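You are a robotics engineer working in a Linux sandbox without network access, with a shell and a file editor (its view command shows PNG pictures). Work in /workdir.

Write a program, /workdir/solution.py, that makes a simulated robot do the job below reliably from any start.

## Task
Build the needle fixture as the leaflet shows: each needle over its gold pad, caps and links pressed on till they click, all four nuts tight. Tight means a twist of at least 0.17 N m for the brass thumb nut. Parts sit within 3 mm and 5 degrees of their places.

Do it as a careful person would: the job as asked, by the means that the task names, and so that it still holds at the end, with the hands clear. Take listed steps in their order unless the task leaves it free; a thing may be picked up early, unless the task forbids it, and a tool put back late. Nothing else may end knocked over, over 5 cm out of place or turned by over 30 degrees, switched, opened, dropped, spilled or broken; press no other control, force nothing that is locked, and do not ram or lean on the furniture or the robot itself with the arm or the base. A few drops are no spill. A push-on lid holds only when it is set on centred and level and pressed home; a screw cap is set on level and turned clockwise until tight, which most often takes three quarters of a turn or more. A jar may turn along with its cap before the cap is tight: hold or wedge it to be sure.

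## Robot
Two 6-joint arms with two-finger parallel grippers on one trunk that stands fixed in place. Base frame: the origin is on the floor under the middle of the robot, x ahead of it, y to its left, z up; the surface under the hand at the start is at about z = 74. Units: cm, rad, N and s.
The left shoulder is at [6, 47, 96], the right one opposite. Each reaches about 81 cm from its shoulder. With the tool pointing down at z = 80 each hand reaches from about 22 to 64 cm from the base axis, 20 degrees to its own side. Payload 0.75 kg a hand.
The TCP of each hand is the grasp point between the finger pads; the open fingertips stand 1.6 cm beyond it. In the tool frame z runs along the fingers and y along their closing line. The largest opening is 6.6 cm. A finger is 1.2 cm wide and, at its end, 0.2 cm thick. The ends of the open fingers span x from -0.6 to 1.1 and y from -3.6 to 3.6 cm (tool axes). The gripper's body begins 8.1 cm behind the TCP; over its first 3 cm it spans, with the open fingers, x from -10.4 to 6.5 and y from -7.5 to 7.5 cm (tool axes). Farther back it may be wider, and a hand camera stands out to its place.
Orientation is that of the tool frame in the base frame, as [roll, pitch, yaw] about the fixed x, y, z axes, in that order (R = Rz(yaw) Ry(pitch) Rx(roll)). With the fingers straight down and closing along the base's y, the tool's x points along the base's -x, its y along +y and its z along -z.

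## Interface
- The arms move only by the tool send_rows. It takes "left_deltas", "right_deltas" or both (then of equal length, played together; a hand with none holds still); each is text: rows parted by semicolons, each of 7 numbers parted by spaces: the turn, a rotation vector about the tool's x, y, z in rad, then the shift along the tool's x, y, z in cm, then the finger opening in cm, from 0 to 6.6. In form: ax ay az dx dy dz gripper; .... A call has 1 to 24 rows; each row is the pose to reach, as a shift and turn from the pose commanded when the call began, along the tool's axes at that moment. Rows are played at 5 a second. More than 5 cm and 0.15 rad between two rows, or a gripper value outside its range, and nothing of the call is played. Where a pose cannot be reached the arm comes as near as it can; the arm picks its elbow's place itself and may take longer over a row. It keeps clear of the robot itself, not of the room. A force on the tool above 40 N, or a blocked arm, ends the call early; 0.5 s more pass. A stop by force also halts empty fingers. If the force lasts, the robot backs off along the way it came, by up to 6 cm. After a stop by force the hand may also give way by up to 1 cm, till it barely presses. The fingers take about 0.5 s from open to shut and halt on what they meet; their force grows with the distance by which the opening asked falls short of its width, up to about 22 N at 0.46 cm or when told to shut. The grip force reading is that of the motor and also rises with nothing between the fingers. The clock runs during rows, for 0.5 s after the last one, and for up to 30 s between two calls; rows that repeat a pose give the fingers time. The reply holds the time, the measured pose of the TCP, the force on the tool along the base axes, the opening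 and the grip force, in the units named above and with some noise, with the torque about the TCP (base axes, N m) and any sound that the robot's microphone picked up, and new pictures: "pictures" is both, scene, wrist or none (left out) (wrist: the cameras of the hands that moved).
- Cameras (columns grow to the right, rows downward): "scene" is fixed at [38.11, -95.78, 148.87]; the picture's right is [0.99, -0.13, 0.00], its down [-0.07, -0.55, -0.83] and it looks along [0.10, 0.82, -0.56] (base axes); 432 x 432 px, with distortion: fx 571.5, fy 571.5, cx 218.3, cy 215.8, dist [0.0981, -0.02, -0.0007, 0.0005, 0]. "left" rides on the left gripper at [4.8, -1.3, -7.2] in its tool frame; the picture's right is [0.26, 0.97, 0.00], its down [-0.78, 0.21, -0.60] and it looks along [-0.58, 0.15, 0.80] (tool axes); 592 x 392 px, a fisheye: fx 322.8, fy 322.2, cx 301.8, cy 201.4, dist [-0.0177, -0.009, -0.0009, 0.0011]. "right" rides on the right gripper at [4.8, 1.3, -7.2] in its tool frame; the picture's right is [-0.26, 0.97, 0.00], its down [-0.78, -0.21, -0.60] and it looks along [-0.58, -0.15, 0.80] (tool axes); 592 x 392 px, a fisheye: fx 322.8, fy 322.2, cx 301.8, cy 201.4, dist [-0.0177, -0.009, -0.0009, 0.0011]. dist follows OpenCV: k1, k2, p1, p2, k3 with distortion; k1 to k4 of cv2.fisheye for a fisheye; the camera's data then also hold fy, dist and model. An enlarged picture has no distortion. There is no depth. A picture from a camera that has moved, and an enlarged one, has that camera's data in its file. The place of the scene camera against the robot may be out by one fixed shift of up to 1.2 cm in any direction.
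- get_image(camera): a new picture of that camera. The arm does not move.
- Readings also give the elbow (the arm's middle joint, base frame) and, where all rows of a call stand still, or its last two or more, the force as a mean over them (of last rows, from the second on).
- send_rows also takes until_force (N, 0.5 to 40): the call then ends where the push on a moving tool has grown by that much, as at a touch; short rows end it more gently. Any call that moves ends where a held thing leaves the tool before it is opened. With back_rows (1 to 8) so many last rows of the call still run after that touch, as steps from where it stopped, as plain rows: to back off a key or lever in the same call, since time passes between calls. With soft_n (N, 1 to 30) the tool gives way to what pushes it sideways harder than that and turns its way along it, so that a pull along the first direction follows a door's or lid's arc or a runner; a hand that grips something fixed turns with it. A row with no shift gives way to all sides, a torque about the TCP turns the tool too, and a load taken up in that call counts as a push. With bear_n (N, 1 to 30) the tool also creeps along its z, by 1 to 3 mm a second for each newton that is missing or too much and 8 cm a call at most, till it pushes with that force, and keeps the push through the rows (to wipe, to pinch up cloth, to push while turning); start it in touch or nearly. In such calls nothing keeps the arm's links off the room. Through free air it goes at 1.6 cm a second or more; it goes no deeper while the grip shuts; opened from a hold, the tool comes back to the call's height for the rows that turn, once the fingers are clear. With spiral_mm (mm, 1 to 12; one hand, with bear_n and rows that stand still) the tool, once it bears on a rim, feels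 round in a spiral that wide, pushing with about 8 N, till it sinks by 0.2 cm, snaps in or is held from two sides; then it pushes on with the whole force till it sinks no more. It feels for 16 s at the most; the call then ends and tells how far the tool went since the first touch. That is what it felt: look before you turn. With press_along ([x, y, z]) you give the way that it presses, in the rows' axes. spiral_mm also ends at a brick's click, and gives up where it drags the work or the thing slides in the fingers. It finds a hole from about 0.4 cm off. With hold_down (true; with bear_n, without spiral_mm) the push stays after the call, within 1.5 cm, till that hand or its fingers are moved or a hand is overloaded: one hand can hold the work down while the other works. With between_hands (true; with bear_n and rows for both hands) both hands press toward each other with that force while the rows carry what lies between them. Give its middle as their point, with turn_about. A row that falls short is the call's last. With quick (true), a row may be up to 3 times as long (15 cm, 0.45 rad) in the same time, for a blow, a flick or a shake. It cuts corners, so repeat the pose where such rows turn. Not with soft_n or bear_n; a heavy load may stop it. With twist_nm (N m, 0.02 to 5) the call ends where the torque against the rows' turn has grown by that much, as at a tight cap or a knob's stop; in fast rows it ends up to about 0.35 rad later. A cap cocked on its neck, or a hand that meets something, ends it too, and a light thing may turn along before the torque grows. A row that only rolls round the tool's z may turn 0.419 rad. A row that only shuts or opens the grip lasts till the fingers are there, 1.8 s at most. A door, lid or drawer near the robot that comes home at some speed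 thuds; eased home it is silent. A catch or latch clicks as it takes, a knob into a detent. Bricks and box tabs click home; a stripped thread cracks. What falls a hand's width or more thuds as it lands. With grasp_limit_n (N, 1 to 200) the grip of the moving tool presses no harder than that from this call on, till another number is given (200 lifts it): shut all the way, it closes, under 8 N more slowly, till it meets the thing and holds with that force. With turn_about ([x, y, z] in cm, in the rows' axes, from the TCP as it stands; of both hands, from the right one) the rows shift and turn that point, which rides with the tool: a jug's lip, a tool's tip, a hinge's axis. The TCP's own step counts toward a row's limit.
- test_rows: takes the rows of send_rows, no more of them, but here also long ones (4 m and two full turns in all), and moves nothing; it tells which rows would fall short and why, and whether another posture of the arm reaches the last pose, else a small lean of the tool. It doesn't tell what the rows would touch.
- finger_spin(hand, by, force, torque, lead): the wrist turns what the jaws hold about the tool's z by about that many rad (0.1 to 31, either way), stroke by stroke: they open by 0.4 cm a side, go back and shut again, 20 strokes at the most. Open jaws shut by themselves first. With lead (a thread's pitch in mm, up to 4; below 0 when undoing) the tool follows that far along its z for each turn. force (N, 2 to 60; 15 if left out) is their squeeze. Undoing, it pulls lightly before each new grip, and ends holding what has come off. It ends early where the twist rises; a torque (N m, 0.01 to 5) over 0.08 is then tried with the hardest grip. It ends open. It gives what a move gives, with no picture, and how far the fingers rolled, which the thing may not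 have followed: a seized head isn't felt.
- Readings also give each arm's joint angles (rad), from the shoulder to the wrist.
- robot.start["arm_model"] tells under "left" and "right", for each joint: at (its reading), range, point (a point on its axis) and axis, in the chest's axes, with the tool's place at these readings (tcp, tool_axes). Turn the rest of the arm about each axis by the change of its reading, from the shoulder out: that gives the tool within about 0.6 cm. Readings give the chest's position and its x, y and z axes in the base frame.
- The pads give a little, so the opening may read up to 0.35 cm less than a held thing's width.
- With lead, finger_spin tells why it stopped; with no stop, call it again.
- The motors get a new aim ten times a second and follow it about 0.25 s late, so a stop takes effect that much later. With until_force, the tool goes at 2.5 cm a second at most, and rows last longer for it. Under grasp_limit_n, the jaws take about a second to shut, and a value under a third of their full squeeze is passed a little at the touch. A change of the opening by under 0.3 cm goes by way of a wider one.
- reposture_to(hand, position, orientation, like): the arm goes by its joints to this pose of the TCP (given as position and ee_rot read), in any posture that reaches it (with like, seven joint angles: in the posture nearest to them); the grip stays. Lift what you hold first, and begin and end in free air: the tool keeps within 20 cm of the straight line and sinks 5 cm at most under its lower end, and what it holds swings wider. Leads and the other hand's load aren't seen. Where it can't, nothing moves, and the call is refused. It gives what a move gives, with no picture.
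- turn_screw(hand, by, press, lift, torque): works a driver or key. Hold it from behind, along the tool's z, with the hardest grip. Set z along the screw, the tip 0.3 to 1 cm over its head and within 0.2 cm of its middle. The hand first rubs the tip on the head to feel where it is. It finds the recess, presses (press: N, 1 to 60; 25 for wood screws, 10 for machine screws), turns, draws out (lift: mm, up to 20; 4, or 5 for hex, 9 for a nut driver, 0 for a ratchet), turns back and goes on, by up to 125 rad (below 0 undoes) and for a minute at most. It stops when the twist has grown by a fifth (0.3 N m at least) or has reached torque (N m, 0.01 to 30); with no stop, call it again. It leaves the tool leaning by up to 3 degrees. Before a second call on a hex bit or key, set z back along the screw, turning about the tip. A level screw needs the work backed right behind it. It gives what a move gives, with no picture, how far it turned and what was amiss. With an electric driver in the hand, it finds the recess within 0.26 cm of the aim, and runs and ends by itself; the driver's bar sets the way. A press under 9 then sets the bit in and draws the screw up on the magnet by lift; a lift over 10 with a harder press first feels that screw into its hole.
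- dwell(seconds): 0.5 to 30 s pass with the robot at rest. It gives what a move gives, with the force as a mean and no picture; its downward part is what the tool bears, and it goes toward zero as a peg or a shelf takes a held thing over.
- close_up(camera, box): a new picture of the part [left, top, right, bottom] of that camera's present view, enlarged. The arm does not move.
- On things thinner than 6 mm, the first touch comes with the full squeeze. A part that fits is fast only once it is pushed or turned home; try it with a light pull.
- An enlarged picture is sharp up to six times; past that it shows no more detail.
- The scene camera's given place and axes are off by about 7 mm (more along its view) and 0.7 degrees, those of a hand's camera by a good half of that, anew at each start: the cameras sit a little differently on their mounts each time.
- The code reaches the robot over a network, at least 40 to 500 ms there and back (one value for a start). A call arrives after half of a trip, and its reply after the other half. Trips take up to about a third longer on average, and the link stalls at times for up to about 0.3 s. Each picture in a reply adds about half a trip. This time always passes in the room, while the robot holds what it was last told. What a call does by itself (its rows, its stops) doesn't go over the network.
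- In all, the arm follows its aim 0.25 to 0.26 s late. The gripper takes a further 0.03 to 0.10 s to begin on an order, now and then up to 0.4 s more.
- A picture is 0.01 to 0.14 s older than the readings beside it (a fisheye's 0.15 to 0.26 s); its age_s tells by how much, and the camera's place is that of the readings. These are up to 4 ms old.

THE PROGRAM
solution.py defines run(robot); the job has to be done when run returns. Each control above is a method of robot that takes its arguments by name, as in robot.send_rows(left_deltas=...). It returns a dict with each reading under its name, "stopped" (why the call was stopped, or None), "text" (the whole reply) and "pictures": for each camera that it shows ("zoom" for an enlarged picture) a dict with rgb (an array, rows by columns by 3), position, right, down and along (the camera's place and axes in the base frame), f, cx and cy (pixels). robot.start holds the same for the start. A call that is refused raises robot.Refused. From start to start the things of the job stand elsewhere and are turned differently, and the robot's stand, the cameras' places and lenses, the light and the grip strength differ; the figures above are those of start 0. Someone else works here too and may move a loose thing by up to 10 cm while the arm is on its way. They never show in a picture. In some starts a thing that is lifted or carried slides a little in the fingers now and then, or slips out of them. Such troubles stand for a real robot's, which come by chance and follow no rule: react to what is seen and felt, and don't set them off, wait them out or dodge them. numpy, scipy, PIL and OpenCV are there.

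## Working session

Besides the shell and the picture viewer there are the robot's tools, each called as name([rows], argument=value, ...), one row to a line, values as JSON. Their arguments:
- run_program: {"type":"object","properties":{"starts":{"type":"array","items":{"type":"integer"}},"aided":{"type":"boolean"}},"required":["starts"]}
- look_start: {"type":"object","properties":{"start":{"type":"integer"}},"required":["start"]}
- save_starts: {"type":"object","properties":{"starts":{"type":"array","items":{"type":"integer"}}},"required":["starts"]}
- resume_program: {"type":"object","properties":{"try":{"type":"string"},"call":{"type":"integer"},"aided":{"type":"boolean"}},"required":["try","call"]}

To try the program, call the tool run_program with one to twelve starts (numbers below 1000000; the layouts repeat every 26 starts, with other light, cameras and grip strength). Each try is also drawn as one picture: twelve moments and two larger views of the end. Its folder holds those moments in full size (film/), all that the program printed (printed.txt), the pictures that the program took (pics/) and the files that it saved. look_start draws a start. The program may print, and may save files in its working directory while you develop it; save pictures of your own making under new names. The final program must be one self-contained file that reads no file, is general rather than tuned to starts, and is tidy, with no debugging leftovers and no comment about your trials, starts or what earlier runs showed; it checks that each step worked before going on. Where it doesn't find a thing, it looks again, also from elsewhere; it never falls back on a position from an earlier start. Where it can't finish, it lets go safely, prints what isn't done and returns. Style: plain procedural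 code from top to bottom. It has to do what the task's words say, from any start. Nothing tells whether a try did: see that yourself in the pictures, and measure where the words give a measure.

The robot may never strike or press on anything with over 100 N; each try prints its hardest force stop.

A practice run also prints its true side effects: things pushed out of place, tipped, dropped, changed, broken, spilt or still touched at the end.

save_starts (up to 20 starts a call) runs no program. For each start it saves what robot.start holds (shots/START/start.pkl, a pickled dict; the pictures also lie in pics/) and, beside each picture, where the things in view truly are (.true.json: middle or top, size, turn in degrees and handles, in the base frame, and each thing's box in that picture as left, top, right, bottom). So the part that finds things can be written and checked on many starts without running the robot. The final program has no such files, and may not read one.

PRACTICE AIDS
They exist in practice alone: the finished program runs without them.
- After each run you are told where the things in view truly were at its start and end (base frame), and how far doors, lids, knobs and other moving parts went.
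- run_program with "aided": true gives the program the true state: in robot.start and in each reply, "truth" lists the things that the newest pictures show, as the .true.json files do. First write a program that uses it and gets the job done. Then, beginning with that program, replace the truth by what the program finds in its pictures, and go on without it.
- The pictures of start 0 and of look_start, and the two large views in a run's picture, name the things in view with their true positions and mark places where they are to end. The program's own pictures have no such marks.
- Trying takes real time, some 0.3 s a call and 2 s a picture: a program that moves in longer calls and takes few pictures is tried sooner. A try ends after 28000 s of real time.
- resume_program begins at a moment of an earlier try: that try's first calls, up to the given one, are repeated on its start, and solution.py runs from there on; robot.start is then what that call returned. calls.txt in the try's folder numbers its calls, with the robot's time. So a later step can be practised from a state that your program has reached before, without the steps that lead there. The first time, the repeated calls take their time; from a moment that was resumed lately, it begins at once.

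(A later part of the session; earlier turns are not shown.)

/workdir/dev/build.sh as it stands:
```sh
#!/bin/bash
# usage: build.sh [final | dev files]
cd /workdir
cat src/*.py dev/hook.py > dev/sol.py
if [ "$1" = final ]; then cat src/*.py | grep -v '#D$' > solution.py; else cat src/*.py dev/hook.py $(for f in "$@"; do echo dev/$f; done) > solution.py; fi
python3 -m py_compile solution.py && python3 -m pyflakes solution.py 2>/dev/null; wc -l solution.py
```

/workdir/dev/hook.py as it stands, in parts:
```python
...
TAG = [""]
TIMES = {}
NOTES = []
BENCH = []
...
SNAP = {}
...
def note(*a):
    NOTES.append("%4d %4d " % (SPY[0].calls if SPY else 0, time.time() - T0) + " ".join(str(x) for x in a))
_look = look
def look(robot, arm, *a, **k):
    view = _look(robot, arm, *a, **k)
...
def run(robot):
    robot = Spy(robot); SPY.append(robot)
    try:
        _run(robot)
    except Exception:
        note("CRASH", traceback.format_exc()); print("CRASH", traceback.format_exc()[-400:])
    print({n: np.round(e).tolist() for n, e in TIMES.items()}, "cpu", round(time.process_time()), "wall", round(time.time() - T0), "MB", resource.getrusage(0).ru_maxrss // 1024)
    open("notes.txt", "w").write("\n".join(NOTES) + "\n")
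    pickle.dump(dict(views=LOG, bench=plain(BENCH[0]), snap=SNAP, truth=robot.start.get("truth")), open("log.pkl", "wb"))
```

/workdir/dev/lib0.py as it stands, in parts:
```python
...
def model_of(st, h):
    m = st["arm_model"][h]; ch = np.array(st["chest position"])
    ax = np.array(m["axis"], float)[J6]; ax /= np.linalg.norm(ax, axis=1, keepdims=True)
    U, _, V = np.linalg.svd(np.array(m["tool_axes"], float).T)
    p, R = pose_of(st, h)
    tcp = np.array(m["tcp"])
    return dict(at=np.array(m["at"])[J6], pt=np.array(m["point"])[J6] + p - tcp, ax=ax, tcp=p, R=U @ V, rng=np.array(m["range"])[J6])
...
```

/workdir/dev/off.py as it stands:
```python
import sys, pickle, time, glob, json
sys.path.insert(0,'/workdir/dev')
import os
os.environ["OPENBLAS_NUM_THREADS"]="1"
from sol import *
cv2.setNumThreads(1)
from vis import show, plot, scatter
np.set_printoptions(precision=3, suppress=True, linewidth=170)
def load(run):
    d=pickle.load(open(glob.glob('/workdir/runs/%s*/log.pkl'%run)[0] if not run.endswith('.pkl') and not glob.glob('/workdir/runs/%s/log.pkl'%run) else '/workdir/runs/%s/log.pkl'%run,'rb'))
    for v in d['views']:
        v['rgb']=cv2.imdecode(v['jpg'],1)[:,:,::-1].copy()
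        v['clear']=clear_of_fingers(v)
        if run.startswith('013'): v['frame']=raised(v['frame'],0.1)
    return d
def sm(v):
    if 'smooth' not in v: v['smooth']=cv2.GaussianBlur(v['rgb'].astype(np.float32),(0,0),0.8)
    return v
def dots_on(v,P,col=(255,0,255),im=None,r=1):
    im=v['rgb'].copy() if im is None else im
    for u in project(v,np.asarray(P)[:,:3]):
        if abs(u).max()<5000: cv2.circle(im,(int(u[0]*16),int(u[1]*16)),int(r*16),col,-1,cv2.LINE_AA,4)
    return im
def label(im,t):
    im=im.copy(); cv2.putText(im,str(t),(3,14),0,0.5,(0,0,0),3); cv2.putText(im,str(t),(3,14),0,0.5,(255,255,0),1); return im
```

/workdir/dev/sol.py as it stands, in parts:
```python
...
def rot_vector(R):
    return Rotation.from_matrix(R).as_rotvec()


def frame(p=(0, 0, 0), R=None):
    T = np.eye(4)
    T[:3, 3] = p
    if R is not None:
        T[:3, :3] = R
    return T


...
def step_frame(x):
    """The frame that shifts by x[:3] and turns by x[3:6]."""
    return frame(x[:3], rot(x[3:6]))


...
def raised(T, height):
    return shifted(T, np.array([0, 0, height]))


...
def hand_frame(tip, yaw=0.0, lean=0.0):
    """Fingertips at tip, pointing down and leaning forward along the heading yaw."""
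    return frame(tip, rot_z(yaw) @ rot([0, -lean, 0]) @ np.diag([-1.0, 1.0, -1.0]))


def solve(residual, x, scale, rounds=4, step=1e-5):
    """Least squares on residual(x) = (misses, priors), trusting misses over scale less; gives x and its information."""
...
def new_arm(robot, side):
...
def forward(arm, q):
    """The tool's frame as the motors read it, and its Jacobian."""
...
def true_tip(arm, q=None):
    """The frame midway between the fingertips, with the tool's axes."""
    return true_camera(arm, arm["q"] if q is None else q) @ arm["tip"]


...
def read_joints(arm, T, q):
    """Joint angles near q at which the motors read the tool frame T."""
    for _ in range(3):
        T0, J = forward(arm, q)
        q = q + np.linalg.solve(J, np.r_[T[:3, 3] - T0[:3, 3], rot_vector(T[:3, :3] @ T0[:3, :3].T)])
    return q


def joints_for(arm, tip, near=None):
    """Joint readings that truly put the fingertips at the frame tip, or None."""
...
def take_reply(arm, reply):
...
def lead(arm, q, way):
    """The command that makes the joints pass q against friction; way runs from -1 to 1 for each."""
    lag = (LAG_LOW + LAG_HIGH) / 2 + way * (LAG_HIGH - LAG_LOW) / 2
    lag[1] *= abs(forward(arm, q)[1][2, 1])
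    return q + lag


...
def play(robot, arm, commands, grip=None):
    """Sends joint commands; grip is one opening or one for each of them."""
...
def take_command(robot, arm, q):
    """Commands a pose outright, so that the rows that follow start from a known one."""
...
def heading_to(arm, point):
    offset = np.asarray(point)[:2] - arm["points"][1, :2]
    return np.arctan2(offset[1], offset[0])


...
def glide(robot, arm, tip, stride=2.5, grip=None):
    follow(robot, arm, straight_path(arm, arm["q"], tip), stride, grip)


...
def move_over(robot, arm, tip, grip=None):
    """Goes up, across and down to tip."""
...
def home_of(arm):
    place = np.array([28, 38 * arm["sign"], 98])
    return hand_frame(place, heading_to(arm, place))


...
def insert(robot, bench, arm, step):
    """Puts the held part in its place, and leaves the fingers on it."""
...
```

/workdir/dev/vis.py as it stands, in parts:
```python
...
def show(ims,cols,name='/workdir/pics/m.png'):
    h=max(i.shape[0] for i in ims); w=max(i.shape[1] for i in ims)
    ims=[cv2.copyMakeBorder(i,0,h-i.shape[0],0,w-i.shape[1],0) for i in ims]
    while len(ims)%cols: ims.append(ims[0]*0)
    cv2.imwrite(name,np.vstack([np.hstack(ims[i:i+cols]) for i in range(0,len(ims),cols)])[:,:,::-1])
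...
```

View /workdir/pics/m.png

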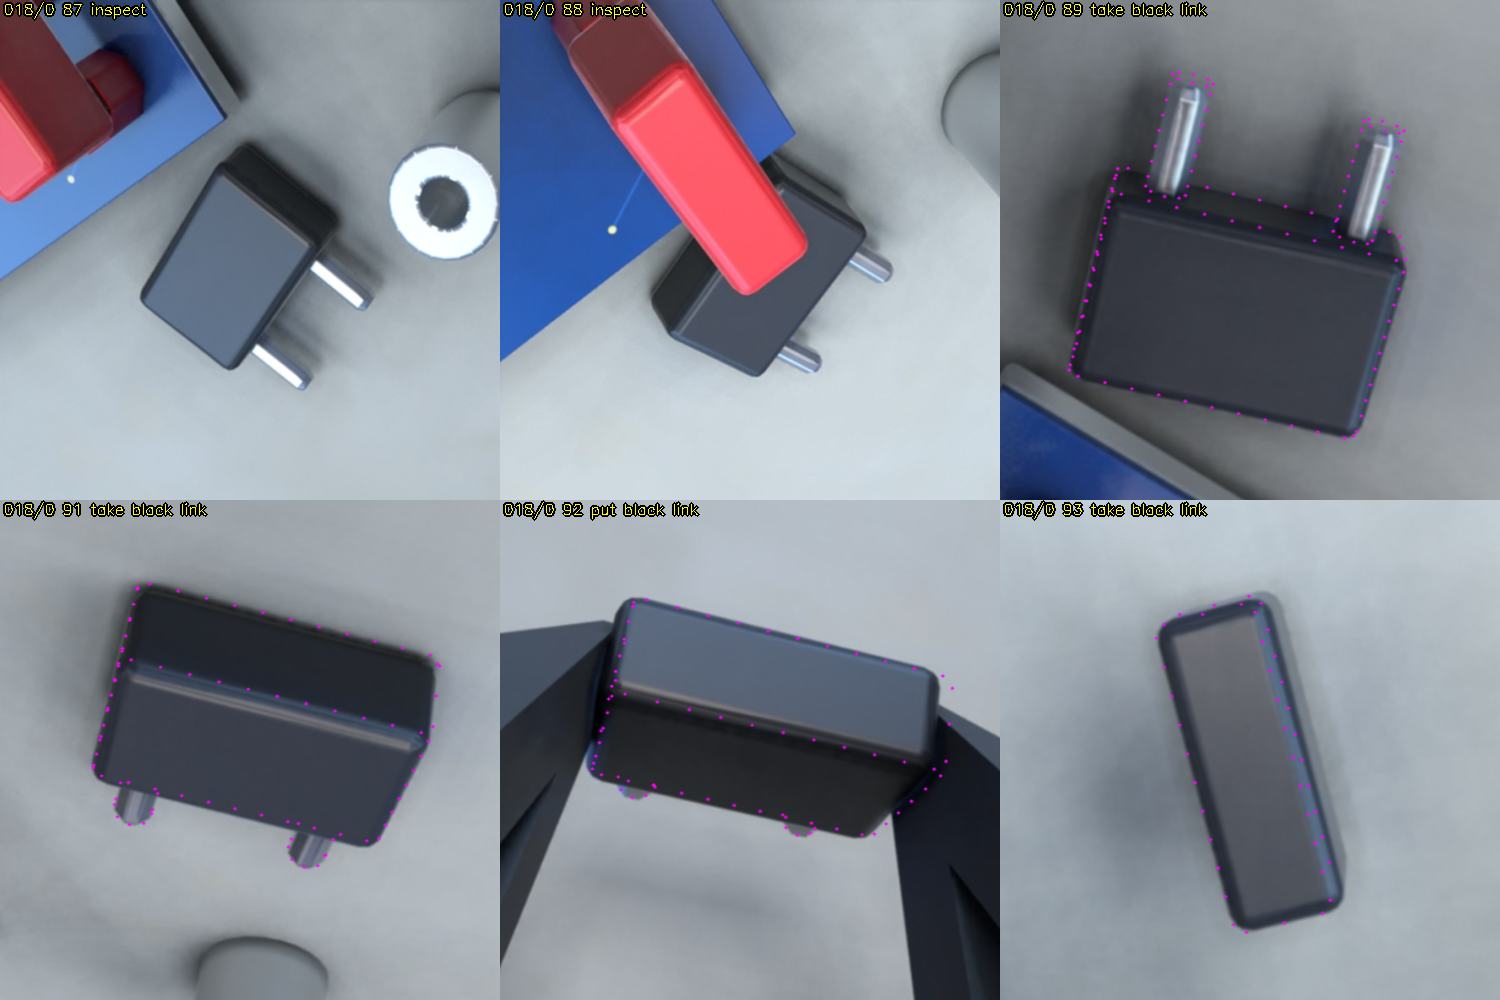

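```bash
cd /workdir; awk '$1>=274 && $1<=335' runs/018_start5/notes.txt | grep -v settle | cut -c1-150; echo; awk '$1>=317 && $1<=360' runs/018_start13/notes.txt | grep -v settle | cut -c1-150
```

```text
 274 1008   dots #72 45 [0.01 0.02 0.02] [0.  0.1 0. ]
 274 1008   check #72 0.88 [-0.01  0.02 -0.01] [-0.2  0.2 -0. ] truth [-2.96 -5.63  2.1 ] [-2.96  5.6   2.1 ]
 274 1008 FITTED cap
 274 1008 direct red link 0.7
 274 1008 take red link right [30.7  6.8 75.5] lean 9 w 0.92 cost 0.0
 276 1017   seen #73 0.89 [ 0.11 -0.03  0.03] [ 0.8  0.5 -2.4]
 279 1022   at grip [-0.05 -0.17 -0.05]
 280 1024   shut 1.01 of 0.92
 284 1039   dots #74 9 [-0.01 -0.    0.02] [0.1 0.  0.1]
 284 1039   in hand #74 0.67 0.68 w 1.01 [-0.11 -0.13  0.03  2.4  -1.7   2.3 ] [-0.12 -0.17  0.01  3.2  -2.    2.3 ]
 292 1060   dots #76 12 [ 0.   -0.    0.03] [0.1 0.1 0. ]
 292 1060   in hand #76 0.58 0.66 w 1.01 [ 0.01 -0.2  -0.    1.1   0.2   5.4 ] [-0.   -0.08  0.01  1.7   0.    0.9 ]
 292 1060   off [ 0.02 -0.06  1.34]
 293 1063     sink to 0.55 [ 0.16 -0.06  0.93] w 1.01 F [-10. -14.   3.] Mz -0.11 
 302 1084   dots #78 13 [ 0.01  0.01 -0.03] [0. 0. 0.]
 302 1084   in hand #78 0.64 0.66 w 1.01 [-0.05 -0.09  0.06  1.3  -0.4   0.8 ] [ 0.   -0.11 -0.    1.9   0.1   0.6 ]
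 302 1084   off [0.14 0.21 1.59]
 310 1102   dots #80 13 [-0.01  0.    0.  ] [ 0.1 -0.   0. ]
 310 1102   in hand #80 0.62 0.59 w 1.01 [ 0.02  0.04 -0.01 -0.6   0.3  -0.1 ] [ 0.05  0.05 -0.05 -0.6   0.4  -0.3 ]
 310 1102   off [ 0.02 -0.02  1.5 ]
 311 1106     sink to 0.55 [0.22 0.04 0.93] w 1.01 F [ 9. 11.  4.] Mz -0.11 
 312 1116     wiggled [ 0.24 -0.01  0.72] w 1.02 F [ 9. 10. -0.] Mz -0.07 
 313 1120     sink to -0.10 [ 0.21 -0.01  0.41] w 1.02 F [-10. -15.   6.] Mz -0.20 
 314 1122     press 0.6 [ 0.23 -0.    0.41] w 1.02 F [-2. -2. 10.] Mz -0.05 
 315 1124     press 1.1 [0.25 0.04 0.38] w 1.02 F [-6. -7. 14.] Mz -0.07 
 316 1127     press 1.6 [0.26 0.17 0.25] w 1.02 F [-11. -15.  18.] Mz -0.10 
 317 1129     press 2.1 [0.3  0.35 0.06] w 1.02 F [-5. -6. 20.] Mz -0.09 
 318 1131     press 2.6 [ 0.32  0.49 -0.18] w 1.02 F [-11. -13.  23.] Mz -0.06 
 319 1134     press 3.0 [ 0.32  0.6  -0.43] w 1.01 F [-5. -7. 21.] Mz -0.07 
 322 1144 TROUBLE stopped in row 4 (right hand): the force on the tool passed its limit at 40 N (the readings are from after the stop); the commanded 
 322 1145 put red link [33.2 -1.2 74. ] lean 0 cost 0.7
 323 1150 TROUBLE stopped in row 4 (right hand): the force on the tool passed its limit at 40 N (the readings are from after the stop); the commanded 
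 323 1151 put red link [33.2 -2.5 74. ] lean 0 cost 0.7
 328 1170   in hand #81 0.60 0.68 w 1.01 [ 0.14 -0.19 -0.11  1.5  -0.8  -3.8 ] [ 0.6  -0.06 -0.39  0.9   4.7  -1.3 ]
 329 1176   down [0.03 0.14 0.08]
 331 1181 direct red link 0.6
 331 1182 take red link right [33.2 -2.6 75.5] lean 0 w 0.92 cost 0.0
 334 1193   seen #82 0.65 [ 0.31  0.32 -0.17] [-0.3 -0.2  1.8]

 317 1191   dots #92 13 [ 0.01 -0.02  0.  ] [-0.  -0.  -0.1]
 317 1191   check #92 0.89 [-0.02 -0.02 -0.05] [-0.8  0.6 -0.1] truth [-3.04 -5.56  2.1 ] [-3.01  5.64  2.1 ]
 317 1191 FITTED cap
 317 1192 direct red link 0.9
 317 1192 take red link left [32.5 33.9 75.5] lean 17 w 0.92 cost 0.0
 319 1199   seen #93 0.89 [ 0.04 -0.08  0.02] [ 0.2  0.6 -1.1]
 322 1204   at grip [ 0.11 -0.13  0.1 ]
 323 1207   shut 0.97 of 0.92
 326 1217   dots #94 8 [-0.1  -0.06  0.  ] [ 0.1 -0.   0. ]
 326 1217   in hand #94 0.78 0.82 w 0.97 [ 0.06  0.19  0.05 -1.6  -0.4  -1.3 ] [-0.02  0.2   0.31 -1.2  -0.3  -1.1 ]
 331 1230   dots #96 18 [-0.04  0.01  0.02] [ 0.  0. -0.]
 331 1231   in hand #96 0.67 0.77 w 0.97 [ 0.    0.03 -0.03 -2.4   0.3  -0.4 ] [-0.12  0.05  0.38 -0.6   0.5   0.4 ]
 331 1231   off [ 0.09 -0.05  1.05]
 332 1234     sink to 0.55 [ 0.01 -0.08  0.74] w 0.97 F [ 6. -5.  8.] Mz -0.01 
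 333 1237     sink to -0.10 [ 0.04 -0.12  0.74] w 0.97 F [-6.  7. 16.] Mz -0.01 
 334 1239     press 0.6 [ 0.14 -0.22  0.73] w 0.97 F [-4.  5. 23.] Mz 0.01 
 335 1242     press 1.1 [ 0.19 -0.39  0.71] w 0.97 F [-5.  6. 31.] Mz -0.01 
 336 1244     press 1.6 [ 0.26 -0.53  0.69] w 0.97 F [-8.  9. 36.] Mz 0.01 
 337 1246     press 2.1 [ 0.22 -0.71 -0.46] w 0.97 F [-5.  6. 23.] Mz 0.07 
 338 1248     press 2.6 [ 0.27 -0.76 -0.47] w 0.97 F [-7.  7. 33.] Mz 0.06 
 339 1250     press 3.0 [ 0.33 -0.79 -0.46] w 0.97 F [-9. 11. 37.] Mz 0.07 
 346 1268   dots #98 20 [ 0.02 -0.01  0.03] [ 0. -0.  0.]
 346 1268   in hand #98 0.64 0.58 w 0.97 [ 0.12 -0.03 -0.03 -0.    2.2   0.7 ] [ 0.2   0.14 -0.1  -2.8   3.2  -0.5 ]
 346 1268   off [-0.05  0.03  1.65]
 347 1272     sink to 0.55 [ 0.06 -0.07  0.66] w 0.97 F [ 6. -7. -1.] Mz -0.04 
 348 1275     sink to -0.10 [0.14 0.04 0.19] w 0.97 F [-1.  1.  8.] Mz -0.08 
 349 1277     press 0.6 [0.16 0.03 0.16] w 0.97 F [-4.  5. 10.] Mz -0.05 
 350 1279     press 1.1 [ 0.17  0.02 -0.03] w 0.97 F [-5.  5. 17.] Mz -0.01 
 351 1281     heard: snap
 351 1281     press 1.6 [ 0.17  0.02 -0.39] w 0.97 F [-5.  6. 22.] Mz 0.01 
 358 1298   dots #100 21 [ 0.02 -0.01  0.04] [0. 0. 0.]
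 358 1298   check #100 0.61 [-0.03 -0.07  0.16] [ 0.3 -0.2  0.3] truth 
 358 1298 FITTED red link
 358 1298 direct black link 0.5
 358 1298 take black link left [31.8  4.6 75.5] lean 0 w 0.92 cost 0.0
```

```bash
cd /workdir; awk '$1>=425' runs/018_start13/notes.txt | grep -v "settle\|dots\|row 1 steps" | cut -c1-150 | head -75
```

```text
 425 1520   in hand #111 0.52 0.75 w 1.01 [ 0.34  0.05 -0.29 -2.8   8.8   1.9 ] [ 0.5  -0.02 -0.56 -1.5  10.5   2.2 ]
 425 1520   off [1.1  0.06 1.91]
 425 1520 TROUBLE the black link won't go in
 425 1521 put black link [51.5 13.5 74. ] lean 0 cost 0.9
 428 1537   in hand #112 0.75 0.75 w 1.01 [-0.03  0.03  0.05  0.5  -0.2  -2.4 ] [-0.02  0.02  0.03  0.7  -0.2  -2.3 ]
 429 1541   down [0.02 0.1  0.08]
 431 1546 direct black link 0.5
 431 1546 take black link left [51.5 13.4 75.5] lean 0 w 0.92 cost 0.0
 433 1553   seen #113 0.68 [-0.16 -0.28 -0.14] [-0.8  0.8 -0.7]
 436 1559   at grip [ 0.01 -0.01 -0.13]
 437 1561   shut 1.01 of 0.92
 441 1577   in hand #114 0.67 0.67 w 1.01 [-0.14  0.2   0.02 -4.7  -2.8   0.1 ] [-0.14  0.18 -0.01 -4.5  -3.3   0.2 ]
 445 1590   in hand #115 0.58 0.59 w 1.01 [ 0.02  0.12 -0.02 -0.4  -0.2  -3.5 ] [-0.01 -0.   -0.04 -0.   -0.6   0.2 ]
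 445 1590   off [0.1  0.13 1.35]
 450 1605   in hand #117 0.60 0.57 w 1.01 [ 0.01 -0.06  0.    1.1   0.1  -0.5 ] [ 0.01 -0.22 -0.05  2.7  -0.1   2.1 ]
 450 1605   off [-0.02 -0.03  1.53]
 451 1609     sink to 0.55 [ 0.28 -0.01  0.96] w 1.01 F [ 2. -3.  8.] Mz 0.03 
 456 1620   in hand #118 0.61 0.42 w 1.01 [-0.   -0.03 -0.02  0.9  -0.2  -0.4 ] [ 0.59 -0.13 -0.37  0.3  10.9   2.6 ]
 456 1620   off [ 0.02 -0.13  1.53]
 457 1624     sink to 0.55 [ 0.22 -0.05  0.94] w 1.01 F [-3.  4.  5.] Mz 0.18 
 458 1635     wiggled [ 0.2  -0.03  0.89] w 1.01 F [ 4. -4.  7.] Mz 0.16 
 466 1657   in hand #119 0.57 0.60 w 1.01 [-0.   -0.08 -0.01 -0.5   0.1   3.5 ] [-0.1  -0.03  0.06  0.7  -1.4  -0.2 ]
 466 1657   off [ 0.02 -0.03  1.69]
 467 1661     sink to 0.55 [0.08 0.03 0.79] w 1.01 F [-1.  2.  4.] Mz -0.02 
 468 1665     sink to -0.10 [ 0.11 -0.04  0.51] w 1.01 F [-7. 10.  8.] Mz 0.03 
 469 1667     press 0.6 [ 0.13 -0.05  0.51] w 1.01 F [-5.  6. 11.] Mz -0.01 
 470 1670     press 1.1 [ 0.15 -0.1   0.43] w 1.01 F [-5.  7. 15.] Mz 0.01 
 471 1672     press 1.6 [ 0.19 -0.23  0.14] w 1.01 F [-11.  13.  18.] Mz 0.01 
 472 1674     press 2.1 [ 0.24 -0.33  0.06] w 1.01 F [-8. 11. 21.] Mz 0.04 
 473 1677     press 2.6 [ 0.26 -0.43 -0.17] w 1.02 F [-12.  17.  24.] Mz 0.03 
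 474 1679     press 3.0 [ 0.35 -0.57 -0.46] w 1.03 F [-10.  12.  23.] Mz 0.05 
 484 1719   in hand #121 0.60 0.69 w 1.00 [-0.11  0.34  0.04 -2.3  -0.5   1.4 ] [ 0.62 -0.02 -0.52  3.5   7.6   1.5 ]
 484 1719   off [1.5  0.08 2.11]
 491 1736   in hand #122 0.64 0.51 w 1.00 [-0.04  0.05 -0.03 -2.7  -2.6  -3.8 ] [ 0.61 -0.19 -0.55  0.5   6.4  -5.1 ]
 491 1736   off [ 0.11 -0.02  1.57]
 492 1740     sink to 0.55 [ 0.13 -0.01  0.91] w 1.00 F [-6.  7.  4.] Mz 0.16 
 493 1751     wiggled [ 0.15 -0.03  0.77] w 1.00 F [ 2. -3.  2.] Mz 0.14 
 494 1755     sink to -0.10 [ 0.17 -0.08  0.54] w 1.00 F [-2.  5.  9.] Mz 0.16 
 495 1758     press 0.6 [ 0.18 -0.1   0.51] w 1.00 F [-6. 10. 10.] Mz 0.04 
 496 1760     press 1.1 [ 0.23 -0.18  0.38] w 1.01 F [-8. 11. 15.] Mz 0.08 
 497 1762     press 1.6 [ 0.28 -0.28  0.14] w 1.01 F [-8. 11. 18.] Mz 0.13 
 498 1766     press 2.1 [ 0.3  -0.32  0.01] w 1.03 F [-9. 13. 22.] Mz 0.10 
 499 1768     press 2.6 [ 0.32 -0.34  0.01] w 1.03 F [-11.  16.  31.] Mz 0.09 
 500 1771 TROUBLE stopped in row 2 (left hand): the force on the tool passed its limit at 42 N (the readings are from after the stop); the commanded p
 500 1772 put black link [50.  13.2 74. ] lean 0 cost 0.9
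 501 1777 TROUBLE stopped in row 4 (left hand): the force on the tool passed its limit at 40 N (the readings are from after the stop); the commanded p
 501 1778 put black link [50.5 13.8 74. ] lean 0 cost 0.9
 502 1782 TROUBLE stopped in row 4 (left hand): the force on the tool passed its limit at 40 N (the readings are from after the stop); the commanded p
 502 1783 put black link [50.  14.2 74. ] lean 0 cost 0.9
 506 1796   in hand #123 0.65 0.64 w 0.99 [ 0.1  -0.07 -0.03 -0.2   1.5   4.3 ] [ 0.11 -0.08 -0.09 -0.1   1.    4.3 ]
 507 1800   down [-0.01  0.08  0.12]
 509 1804 direct black link 0.5
 509 1804 take black link left [50.  14.2 75.5] lean 0 w 0.92 cost 0.0
 511 1809   seen #124 0.72 [-0.06  0.16 -0.17] [-0.6 -0.3  1. ]
 514 1815   at grip [-0.01 -0.03 -0.03]
 515 1818   shut 0.96 of 0.92
 519 1832   in hand #126 0.74 0.71 w 0.96 [-0.1   0.12  0.05 -0.2  -2.1  -0.7 ] [-0.07  0.13 -0.01 -0.5  -2.   -0.9 ]
 523 1846   in hand #127 0.66 0.64 w 0.96 [ 0.01  0.01 -0.02 -0.2   0.    0.9 ] [ 0.27  0.   -0.05 -0.    7.8  -0.1 ]
 523 1846   off [ 0.11 -0.09  1.58]
 527 1857   in hand #128 0.59 0.69 w 0.96 [-0.01  0.02  0.05 -0.3   0.4  -0.5 ] [ 0.21 -0.01  0.01  0.4   7.1  -1.  ]
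 527 1857   off [ 0.02 -0.06  1.57]
 528 1861     sink to 0.55 [ 0.07 -0.09  0.89] w 0.96 F [ 5. -6.  2.] Mz 0.00 
 533 1871   in hand #129 0.57 0.55 w 0.96 [-0.23  0.03  0.06 -1.6  -7.1  -1.8 ] [ 0.63 -0.13 -0.45  1.3  15.5  -2.9 ]
 533 1871   off [ 0.   -0.03  1.64]
 534 1876     sink to 0.55 [ 0.13 -0.02  0.83] w 0.96 F [-3.  6.  3.] Mz 0.02 
 535 1879     sink to -0.10 [ 0.14 -0.12  0.52] w 0.96 F [-7. 10.  7.] Mz 0.16 
 536 1881     press 0.6 [ 0.14 -0.14  0.49] w 0.96 F [-3.  5. 11.] Mz 0.08 
 537 1883     press 1.1 [ 0.17 -0.12  0.29] w 0.96 F [-8. 12. 17.] Mz 0.10 
 538 1886     heard: snap
 538 1886     press 1.6 [ 0.15 -0.12 -0.09] w 0.96 F [-8. 12. 18.] Mz 0.11 
 544 1899   check #130 0.48 [-0.12  0.05 -0.02] [ 0.3 -0.7 -0.1] truth 
 544 1899 FITTED black link
 544 1901 direct pillar 1.7
 544 1901 take pillar left [42.2 -3.2 75.2] lean 9 w 1.58 cost 0.0
 547 1913   seen #131 0.91 [ 0.05  0.03 -0.2 ] [0.1 0.4 0. ]
```

```bash
cd /workdir; ls runs/018_start13; sed -n 470,473p runs/018_start13/calls.txt | cut -c1-400; ls runs/018_start13/pics | head -5; du -sh runs; df -h /workdir | tail -1; grep -ln "contact_force" dev/*.py; ls runs/00[2-7]*/ runs/01[5-7]*/ | head -70
```

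```text
calls.txt
film
film.png
log.pkl
notes.txt
pics
printed.txt
solution.py
470 929.4 s send_rows
471 930.5 s send_rows
472 931.5 s send_rows
473 932.5 s send_rows
000_left.json
000_left.png
000_right.json
000_right.png
000_scene.json
1.2G	runs
/dev/vda        252G  2.6G   79G   4% /
dev/a4.py
dev/a6.py
dev/a9.py
dev/common.py
dev/hook.py
dev/lib0.py
dev/mock.py
dev/sol.py
runs/002_start0/:
calls.txt
film.png
printed.txt
solution.py
z_base.png
z_board.png
z_leaf.png
z_leafl.png
z_leafr.png
z_parts.png
z_rack.png

runs/003_start0/:
a.png
b.png
c.png
calls.txt
d.png
d0.png
d1.png
d2.png
d3.png
d4.png
d5.png
film.png
log.pkl
printed.txt
solution.py

runs/004_start0/:
a.png
calls.txt
d0.png
d1.png
d2.png
d3.png
d4.png
d5.png
d6.png
e0.png
e1.png
film.png
log.pkl
printed.txt
solution.py

runs/005_start0/:
a.png
b.png
c.png
calls.txt
d.png
film.png
log.pkl
printed.txt
solution.py

runs/006_start17/:
calls.txt
f0.png
f1.png
f2.png
f3.png
f4.png
f5.png
film.png
log.pkl
printed.txt
solution.py
```

```bash
cd /workdir; cat dev/a6.py | head -40; cat dev/a9.py | head -40
```

```text
from vis import *
from lib0 import *
import glob
cols=[]
for d in sorted(glob.glob('/workdir/runs/*'))[-2:]:
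    L=pickle.load(open(d+'/log.pkl','rb'))
    st=L[0]['start']; h='right'; m=model_of(st,h)
    Q=[];QC=[];P=[];PC=[];F=[]
    for e in L[1:]:
        r=e['read']; p,R=pose_of(r,h); q=ik(m,p,R,joints(r,h)); qc=ik(m,*e['cmd'][h],q)
        Q.append(q);QC.append(qc);P.append(p);PC.append(e['cmd'][h][0]);F.append(r[h+'_contact_force'])
    Q,QC,P,PC,F=map(np.array,(Q,QC,P,PC,F))
    ims=[plot([PC[:,k]-PC[0,k],P[:,k]-PC[0,k]],h=130,title='xyz'[k]) for k in range(3)]
    ims+=[plot([(QC[:,k]-QC[0,k])*1e3,(Q[:,k]-QC[0,k])*1e3],h=110,title='q%d'%k) for k in range(5)]
    ims+=[plot(list(F.T),h=110,title='F')]
    cols.append(np.vstack(ims))
show(cols,2)
from vis import *
from lib0 import *
for d in ('007_start17','008_start17','008_start12'):
    L=pickle.load(open('/workdir/runs/%s/log.pkl'%d,'rb'))
    st=L[0]['start']; h='right'; m=model_of(st,h)
    X=[];Y=[];DQ=[];QQ=[]
    for e in L[1:]:
        if 'pic' in e: continue
        r=e['read']; S['r']=r; q=qread(m,h); qc=ik(m,*e['cmd'][h],q)
        X.append((qc-q)*1e3);Y.append(np.r_[r[h+'_contact_force'],r[h+'_moment']]); DQ.append(q-joints(r,h))
    X=np.array(X);Y=np.array(Y); A=np.c_[X,np.ones(len(X))]
    K=np.linalg.lstsq(A,Y,rcond=None)[0]; print(K.T); print('res',(Y-A@K).std(0),'std',Y.std(0)); print('q-joints',np.mean(DQ,0)*1e3,np.std(DQ,0)*1e3, 'meanlag',X.mean(0))
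```

```bash
cd /workdir/dev; cat > /tmp/a.py <<'E'
import sys; sys.path.insert(0,'/workdir/dev')
import pickle, numpy as np, types
import lib0, sol
from scipy.spatial.transform import Rotation
np.set_printoptions(precision=3, suppress=True, linewidth=170)
for d in ('006_start17','007_start17','008_start17','008_start12','009_start12','009_start3'):
    L=pickle.load(open('/workdir/runs/%s/log.pkl'%d,'rb'))
    try: st=L[0]['start']
    except Exception as e: print(d,'no'); continue
    h='right'; m=lib0.model_of(st,h)
    st=dict(st,pictures={h:dict(f=1,fy=1,cx=1,cy=1,dist=0,model=0,rgb=np.zeros((2,2,3)),right=[1,0,0],down=[0,1,0],along=[0,0,1],position=[0,0,0])})
    arm=sol.new_arm(types.SimpleNamespace(start=st),h)
    X=[];Y=[]
    for e in L[1:]:
        if 'pic' in e or 'read' not in e or 'cmd' not in e: continue
        r=dict(e['read'],stopped=None,text=''); sol.take_reply(arm,r); q=arm['q']; p,R=e['cmd'][h]
        qc=sol.read_joints(arm,sol.frame(p,R),q); J=sol.forward(arm,q)[1]
        X.append(qc-q); Y.append(J.T@np.r_[np.array(r[h+'_contact_force'])/100,r[h+'_moment']])
    X=np.array(X);Y=np.array(Y); print(d,len(X))
    for j in range(6):
        A=np.c_[X[:,j],np.ones(len(X))]; k=np.linalg.lstsq(A,Y[:,j],rcond=None)[0]
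        print('  j',j,'K %.1f off %.2f res %.3f std %.3f dq range'%(-k[0],k[1],(Y[:,j]-A@k).std(),Y[:,j].std()),np.percentile(X[:,j],[2,98])*1e3)
E
python3 /tmp/a.py
```

```text
006_start17 no
007_start17 102
  j 0 K 21.6 off 0.04 res 0.239 std 0.242 dq range [-2.482  3.419]
  j 1 K 60.5 off 0.01 res 0.655 std 0.773 dq range [-22.373  11.109]
  j 2 K 113.3 off 0.38 res 1.221 std 1.299 dq range [-5.819  8.333]
  j 3 K 16.0 off 0.04 res 0.101 std 0.105 dq range [-1.23   5.529]
  j 4 K 60.5 off 0.07 res 0.768 std 0.800 dq range [-8.713  5.794]
  j 5 K 0.6 off -0.00 res 0.029 std 0.029 dq range [-6.041  2.803]
008_start17 115
  j 0 K 37.9 off 0.04 res 0.225 std 0.240 dq range [-2.273  5.809]
  j 1 K 83.8 off -0.19 res 0.640 std 0.979 dq range [-20.047   9.122]
  j 2 K 152.9 off 0.23 res 0.845 std 1.128 dq range [-6.498  9.789]
  j 3 K -3.0 off -0.01 res 0.096 std 0.096 dq range [-1.14   1.828]
  j 4 K 6.1 off -0.05 res 0.663 std 0.664 dq range [-7.486  6.048]
  j 5 K 4.6 off 0.00 res 0.025 std 0.026 dq range [-2.299  4.498]
008_start12 115
  j 0 K 24.8 off -0.02 res 0.240 std 0.247 dq range [-5.822  3.48 ]
  j 1 K 67.4 off 0.05 res 0.609 std 0.862 dq range [-19.465   8.319]
  j 2 K 220.3 off 0.17 res 0.729 std 1.245 dq range [-7.563  7.497]
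  j 3 K 32.2 off -0.06 res 0.098 std 0.100 dq range [-2.592 -0.385]
  j 4 K 13.2 off 0.12 res 0.796 std 0.798 dq range [-4.705  6.735]
  j 5 K 3.1 off -0.01 res 0.023 std 0.024 dq range [-4.9   3.84]
009_start12 0Traceback (most recent call last):
  File "/tmp/a.py", line 21, in <module>
    A=np.c_[X[:,j],np.ones(len(X))]; k=np.linalg.lstsq(A,Y[:,j],rcond=None)[0]
            ~^^^^^
IndexError: too many indices for array: array is 1-dimensional, but 2 were indexed
```

```bash
cd /workdir; python3 - <<'E'
p='dev/hook.py'; s=open(p).read()
s=s.replace('''_look = look
''','''SENT = []
_send = send
def send(robot, arm, steps, grips, **o):
    aim = arm["aim"] @ step_frame(np.array(steps[-1], float)); r = _send(robot, arm, steps, grips, **o); s = arm["side"]
    SENT.append(dict(call=robot.calls, side=s, tag=TAG[0], q=arm["q"], cmd=read_joints(arm, aim, arm["q"]), tip=true_tip(arm), w=arm["width"], stopped=r,
                     F=np.r_[arm["reply"][s + "_contact_force"], arm["reply"][s + "_moment"]]))
    return r
_print = print
def print(*a):
    if not str(a[0]).startswith("Trying"): _print(*[str(x)[:200] for x in a])
_look = look
''',1).replace("snap=SNAP,","snap=SNAP, sent=SENT,")
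s=s.replace('''    print({n: np.round(e).tolist() for n, e in TIMES.items()}, "cpu"''','''    print("troubles", sum("TROUBLE" in n for n in NOTES), "cpu"''')
open(p,'w').write(s)
E
cat > dev/x2.py <<'E'
def _run(robot):
    arm = new_arm(robot, "right"); take_reply(arm, robot.start); BENCH.append(dict(arms=[arm]))
    take_command(robot, arm, joints_for(arm, home_of(arm)))
    p = np.array([45, -18.5, 80.0]); tip = hand_frame(p, heading_to(arm, p))
    move_over(robot, arm, tip, 0.0)
    for z in np.arange(78, 70, -0.7):
        glide(robot, arm, raised(tip, z - 80), 0.4)
        if true_tip(arm)[2, 3] > z + 0.3: break
    touch = true_tip(arm); note("touch", touch[:3, 3])
    def start():
        glide(robot, arm, raised(touch, 1.5)); glide(robot, arm, touch, 0.4)
        q = arm["q"]; J = forward(arm, q)[1]
        return q, J, lead(arm, q, np.sign(np.linalg.solve(J, [0, 0, -1, 0, 0, 0])) * [0, 1, 1, 0, 0, 0]), true_tip(arm)
    def do(c, T, name):
        TAG[0] = name; play(robot, arm, [c] * 5); TAG[0] = ""
        note(name, (true_tip(arm) - T)[:3, 3].round(2), ((c - arm["q"]) * 1e3).round(0), np.degrees(rot_vector(true_tip(arm)[:3, :3] @ T[:3, :3].T)).round(1), st(arm))
    for ratio in (0.0, 0.5, 1.0, 2.0):
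        q, J, c, T = start(); d = -J[2] * [0, 1, ratio, 0, 0, 0]; d /= -J[2] @ d
        try:
            for depth in (0, 0.7, 1.4, 2.1, 2.8, 3.5): do(c + depth * d, T, "ratio %.1f" % ratio)
        except RuntimeError as e: note(e); take_command(robot, arm, joints_for(arm, raised(touch, 3)))
    for j, size in ((0, 0.008), (2, 0.01), (3, 0.02), (4, 0.02)):
        q, J, c, T = start(); d = -J[2] * [0, 1, 1, 0, 0, 0]; d /= -J[2] @ d
        try:
            for k in (0, 1, 2, 3, 0, -1, -2, -3): do(c + 2.0 * d + np.eye(6)[j] * size * k, T, "joint %d" % j)
        except RuntimeError as e: note(e); take_command(robot, arm, joints_for(arm, raised(touch, 3)))
    glide(robot, arm, raised(touch, 8))
E
dev/build.sh x2.py
```

```text
2276 solution.py
```

run_program(starts=[0], aided=true)

```text
start 0: the program ran to its end; ended at 55 s after 35 calls; force stops 2, the hardest at 40 N; side effects: none; picture: runs/019_start0/film.png
truly, at the start (base frame, cm): fixture base middle [55.5, -1.5, 76.5], turned -90.0 degrees; board nest middle [40.9, 4.7, 74.6], turned -87.0 degrees; red test board middle [40.1, -11.9, 74.8], turned -126.0 degrees; steel pillar middle [41.7, -26.0, 75.2], turned -49.0 degrees; red needle arm middle [57.5, 15.7, 75.9], turned -1.0 degrees; steel pillar middle [33.0, -15.9, 75.2], turned 176.0 degrees; yellow needle arm middle [51.3, 14.7, 75.9], turned -168.0 degrees; steel pillar middle [47.5, -27.9, 75.2], turned -116.0 degrees; green needle arm middle [64.0, 19.3, 75.9], turned -169.0 degrees; steel pillar middle [55.3, -17.3, 75.2], turned 155.0 degrees; black needle arm middle [33.3, 7.7, 74.5], turned -18.0 degrees; white retaining cap middle [33.0, -2.4, 74.8], turned -99.0 degrees; white retaining cap middle [50.0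, -17.4, 74.8], turned -72.0 degrees; brass thumb nut middle [59.6, -24.0, 75.0], turned -5.0 degrees; brass thumb nut middle [39.8, -21.0, 75.0], turned -9.0 degrees; brass thumb nut middle [32.5, -20.9, 75.0], turned 22.0 degrees
truly, at the end (base frame, cm): fixture base middle [55.5, -1.5, 76.5], turned -90.0 degrees; board nest middle [40.9, 4.7, 74.6], turned -87.0 degrees; red test board middle [40.1, -11.9, 74.8], turned -126.0 degrees; steel pillar middle [41.7, -26.0, 75.2], turned -49.0 degrees; red needle arm middle [57.5, 15.7, 75.9], turned -1.0 degrees; steel pillar middle [33.0, -15.9, 75.2], turned 176.0 degrees; yellow needle arm middle [51.3, 14.7, 75.9], turned -168.0 degrees; steel pillar middle [47.5, -27.9, 75.2], turned -116.0 degrees; green needle arm middle [64.0, 19.3, 75.9], turned -169.0 degrees; steel pillar middle [55.3, -17.3, 75.2], turned 155.0 degrees; black needle arm middle [33.3, 7.7, 74.5], turned -18.0 degrees; white retaining cap middle [33.0, -2.4, 74.8], turned -99.0 degrees; white retaining cap middle [50.0, -17.4, 74.8], turned -72.0 degrees; brass thumb nut middle [59.6, -24.0, 75.0], turned -5.0 degrees; brass thumb nut middle [39.8, -21.0, 75.0], turned -9.0 degrees; brass thumb nut middle [32.5, -20.9, 75.0], turned 22.0 degrees
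CRASH ", **options)
  File "solution.py", line 2188, in g
    t = time.time(); r = f(**k); self.last = r; self.calls += 1
                         ~^^^^^

troubles 0 cpu 2 wall 58 MB 89
```

```bash
cd /workdir; cat runs/019*/notes.txt | cut -c10-150
```

```text
 touch [ 45.13 -18.44  74.13]
 ratio 0.0 [0. 0. 0.] [  0.  -5. -13.   0.  -0.   0.] [0. 0. 0.] w 0.00 F [-1. -1.  4.] Mz 0.01 
 ratio 0.0 [ 0.   -0.   -0.01] [ -1.   9. -12.   4.  -1.  -4.] [-0.2 -0.1  0. ] w 0.00 F [-8. -6. 10.] Mz -0.02 
 ratio 0.0 [ 0.01 -0.   -0.02] [  0.  19.  -5.  -0. -11.   0.] [-0.2  0.3 -0. ] w 0.00 F [-9. -7. 20.] Mz -0.01 
 ratio 0.0 [ 0.03 -0.01 -0.03] [  0.  34.  -5.   1. -10.  -0.] [-0.2  0.2  0. ] w 0.00 F [-8. -6. 30.] Mz 0.02 
 stopped in row 3 (right hand): the force on the tool passed its limit at 40 N (the readings are from after the stop); the commanded pose is 
 ratio 0.5 [-0.04 -0.02 -0.02] [ -0.  -6. -11.  -0.  -4.  -0.] [-0.1  0.2  0. ] w 0.00 F [-3. -3.  8.] Mz 0.04 
 ratio 0.5 [-0.03 -0.02 -0.03] [-0.  6. -8. -0. -4. -0.] [-0.1  0.2  0. ] w 0.00 F [-3. -3. 16.] Mz 0.02 
 ratio 0.5 [-0.03 -0.02 -0.03] [-0. 17. -1. -0. -9. -0.] [-0.2  0.3  0. ] w 0.00 F [-9. -7. 21.] Mz 0.02 
 ratio 0.5 [-0.02 -0.02 -0.04] [ -0.  28.   5.   0. -13.  -0.] [-0.3  0.4  0. ] w 0.00 F [-10.  -8.  26.] Mz -0.01 
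 ratio 0.5 [-0.01 -0.02 -0.05] [  0.  41.   9.   0. -13.   0.] [-0.3  0.4 -0. ] w 0.00 F [-10.  -8.  35.] Mz 0.00 
 stopped in row 4 (right hand): the force on the tool passed its limit at 40 N (the readings are from after the stop); the commanded pose is 
 ratio 1.0 [-0.01 -0.   -0.04] [  0.  -6. -12.  -0.  -1.   0.] [-0.   0.1 -0. ] w 0.00 F [-8. -5.  2.] Mz 0.03 
 ratio 1.0 [ 0.02 -0.01 -0.06] [ 0.  4. -5.  0. -2. -0.] [-0.1  0.1  0. ] w 0.00 F [-6. -5.  9.] Mz 0.00 
 ratio 1.0 [ 0.03 -0.   -0.08] [ 0. 15.  1.  0. -2. -0.] [-0.1  0.1  0. ] w 0.00 F [-6. -3. 17.] Mz 0.02 
 ratio 1.0 [ 0.02 -0.01 -0.08] [ 1. 27.  7. -2. -2.  2.] [ 0.   0.1 -0. ] w 0.00 F [-0. -0. 25.] Mz 0.04 
 ratio 1.0 [ 0.04 -0.02 -0.09] [ 1. 39. 11. -0.  1.  1.] [ 0. -0.  0.] w 0.00 F [-2. -2. 32.] Mz 0.05 
 ratio 1.0 [ 0.04 -0.02 -0.09] [ 1. 50. 18. -0. -1.  1.] [-0.   0.1  0. ] w 0.00 F [-5. -4. 35.] Mz 0.10 
 CRASH Traceback (most recent call last):
olution.py", line 2244, in run
robot)
^^^^^^
olution.py", line 2267, in _run
 c, T = start(); d = -J[2] * [0, 1, ratio, 0, 0, 0]; d /= -J[2] @ d
        ~~~~~^^
olution.py", line 2260, in start
(robot, arm, raised(touch, 1.5)); glide(robot, arm, touch, 0.4)
^^^^^^^^^^^^^^^^^^^^^^^^^^^^^^^^
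olution.py", line 764, in glide
w(robot, arm, straight_path(arm, arm["q"], tip), stride, grip)
~^^^^^^^^^^^^^^^^^^^^^^^^^^^^^^^^^^^^^^^^^^^^^^^^^^^^^^^^^^^^^
olution.py", line 425, in follow
robot, arm, commands + [commands[-1], eased], grip)
^^^^^^^^^^^^^^^^^^^^^^^^^^^^^^^^^^^^^^^^^^^^^^^^^^^
olution.py", line 393, in play
ed = send(robot, arm, steps, grips[first:])
olution.py", line 2200, in send
 arm["aim"] @ step_frame(np.array(steps[-1], float)); r = _send(robot, arm, steps, grips, **o); s = arm["side"]
                                                          ~~~~~^^^^^^^^^^^^^^^^^^^^^^^^^^^^^^^
olution.py", line 381, in send
 = robot.send_rows(**{arm["side"] + "_deltas": text}, pictures="none", **options)
olution.py", line 2188, in g
ime.time(); r = f(**k); self.last = r; self.calls += 1
                ~^^^^^
opt/tools/robot_link.py", line 67, in call
n self._answer()
  ~~~~~~~~~~~~^^
opt/tools/robot_link.py", line 53, in _answer
 Refused(got["refused"])
row 1 steps farther than a row can; nothing moved
```

```bash
cd /workdir; awk '$1>=381 && $1<=421' runs/018_start17/notes.txt | cut -c1-150 | head -24; ls runs/018_start17/film; cd dev; python3 - <<'E'
from off import *
import glob
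ims=[cv2.imread(sorted(glob.glob('/workdir/runs/018_start%d/film/*'%s))[-1])[:,:,::-1] for s in (17,7,5)]
print(ims[0].shape)
show(ims,3)
E
```

```text
 381 1613   dots #133 39 [ 0.01  0.02 -0.02] [-0.  0.  0.]
 381 1614   check #133 0.81 [-0.01 -0.    0.05] [-0.1 -0.  -0.1] truth [-2.92 -5.68  2.1 ] [-3.    5.56  2.1 ]
 381 1614 FITTED cap
 381 1614 direct red link inf
 381 1615 relay cost 0.9
 381 1615 take red link left [44.3 10.5 75.4] lean 1 w 0.92 cost 0.0
 384 1628   seen #134 0.77 [-0.04 -0.02 -0.19] [-0.8  0.2  2.8]
 387 1634   at grip [ 0.   -0.05  0.01]
 388 1636   shut 1.01 of 0.92
 389 1640 put red link [31.2 -3.8 74. ] lean 0 cost 1.0
 392 1654   in hand #135 0.67 0.72 w 1.01 [ 0.07  0.29 -0.04 -3.3  -0.4  -5.6 ] [ 0.08  0.06 -0.23 -1.1  -1.   -1.8 ]
 393 1658   down [0.01 0.05 0.02]
 395 1663 direct red link 0.6
 395 1663 take red link right [31.2 -3.8 75.5] lean 0 w 0.92 cost 0.0
 398 1677   seen #136 0.41 [ 1.09  0.89 -0.17] [ 0.3 -0.1  5.5]
 398 1677 TROUBLE the red link isn't where it was
 398 1677 search red link 2
 408 1717 inspect red link 0.55 -> 0.61 [32.2 -2.8 74.4] lean 90
 408 1717 direct red link inf
 408 1719 relay cost 12.5
 408 1719 take red link left [32.2 -2.8 74.4] lean 38 w 2.92 cost 6.0
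 411 1731   seen #141 0.53 [-0.15 -0.67 -0.22] [ 0.8  0.1 -1.6]
 414 1737   at grip [ 0.5  -0.34  0.36]
 415 1740   shut 2.89 of 2.92
00_0s.png
01_22s.png
02_65s.png
03_97s.png
04_126s.png
05_214s.png
06_300s.png
07_413s.png
08_549s.png
09_695s.png
10_959s.png
11_1050s.png
(400, 640, 3)
```

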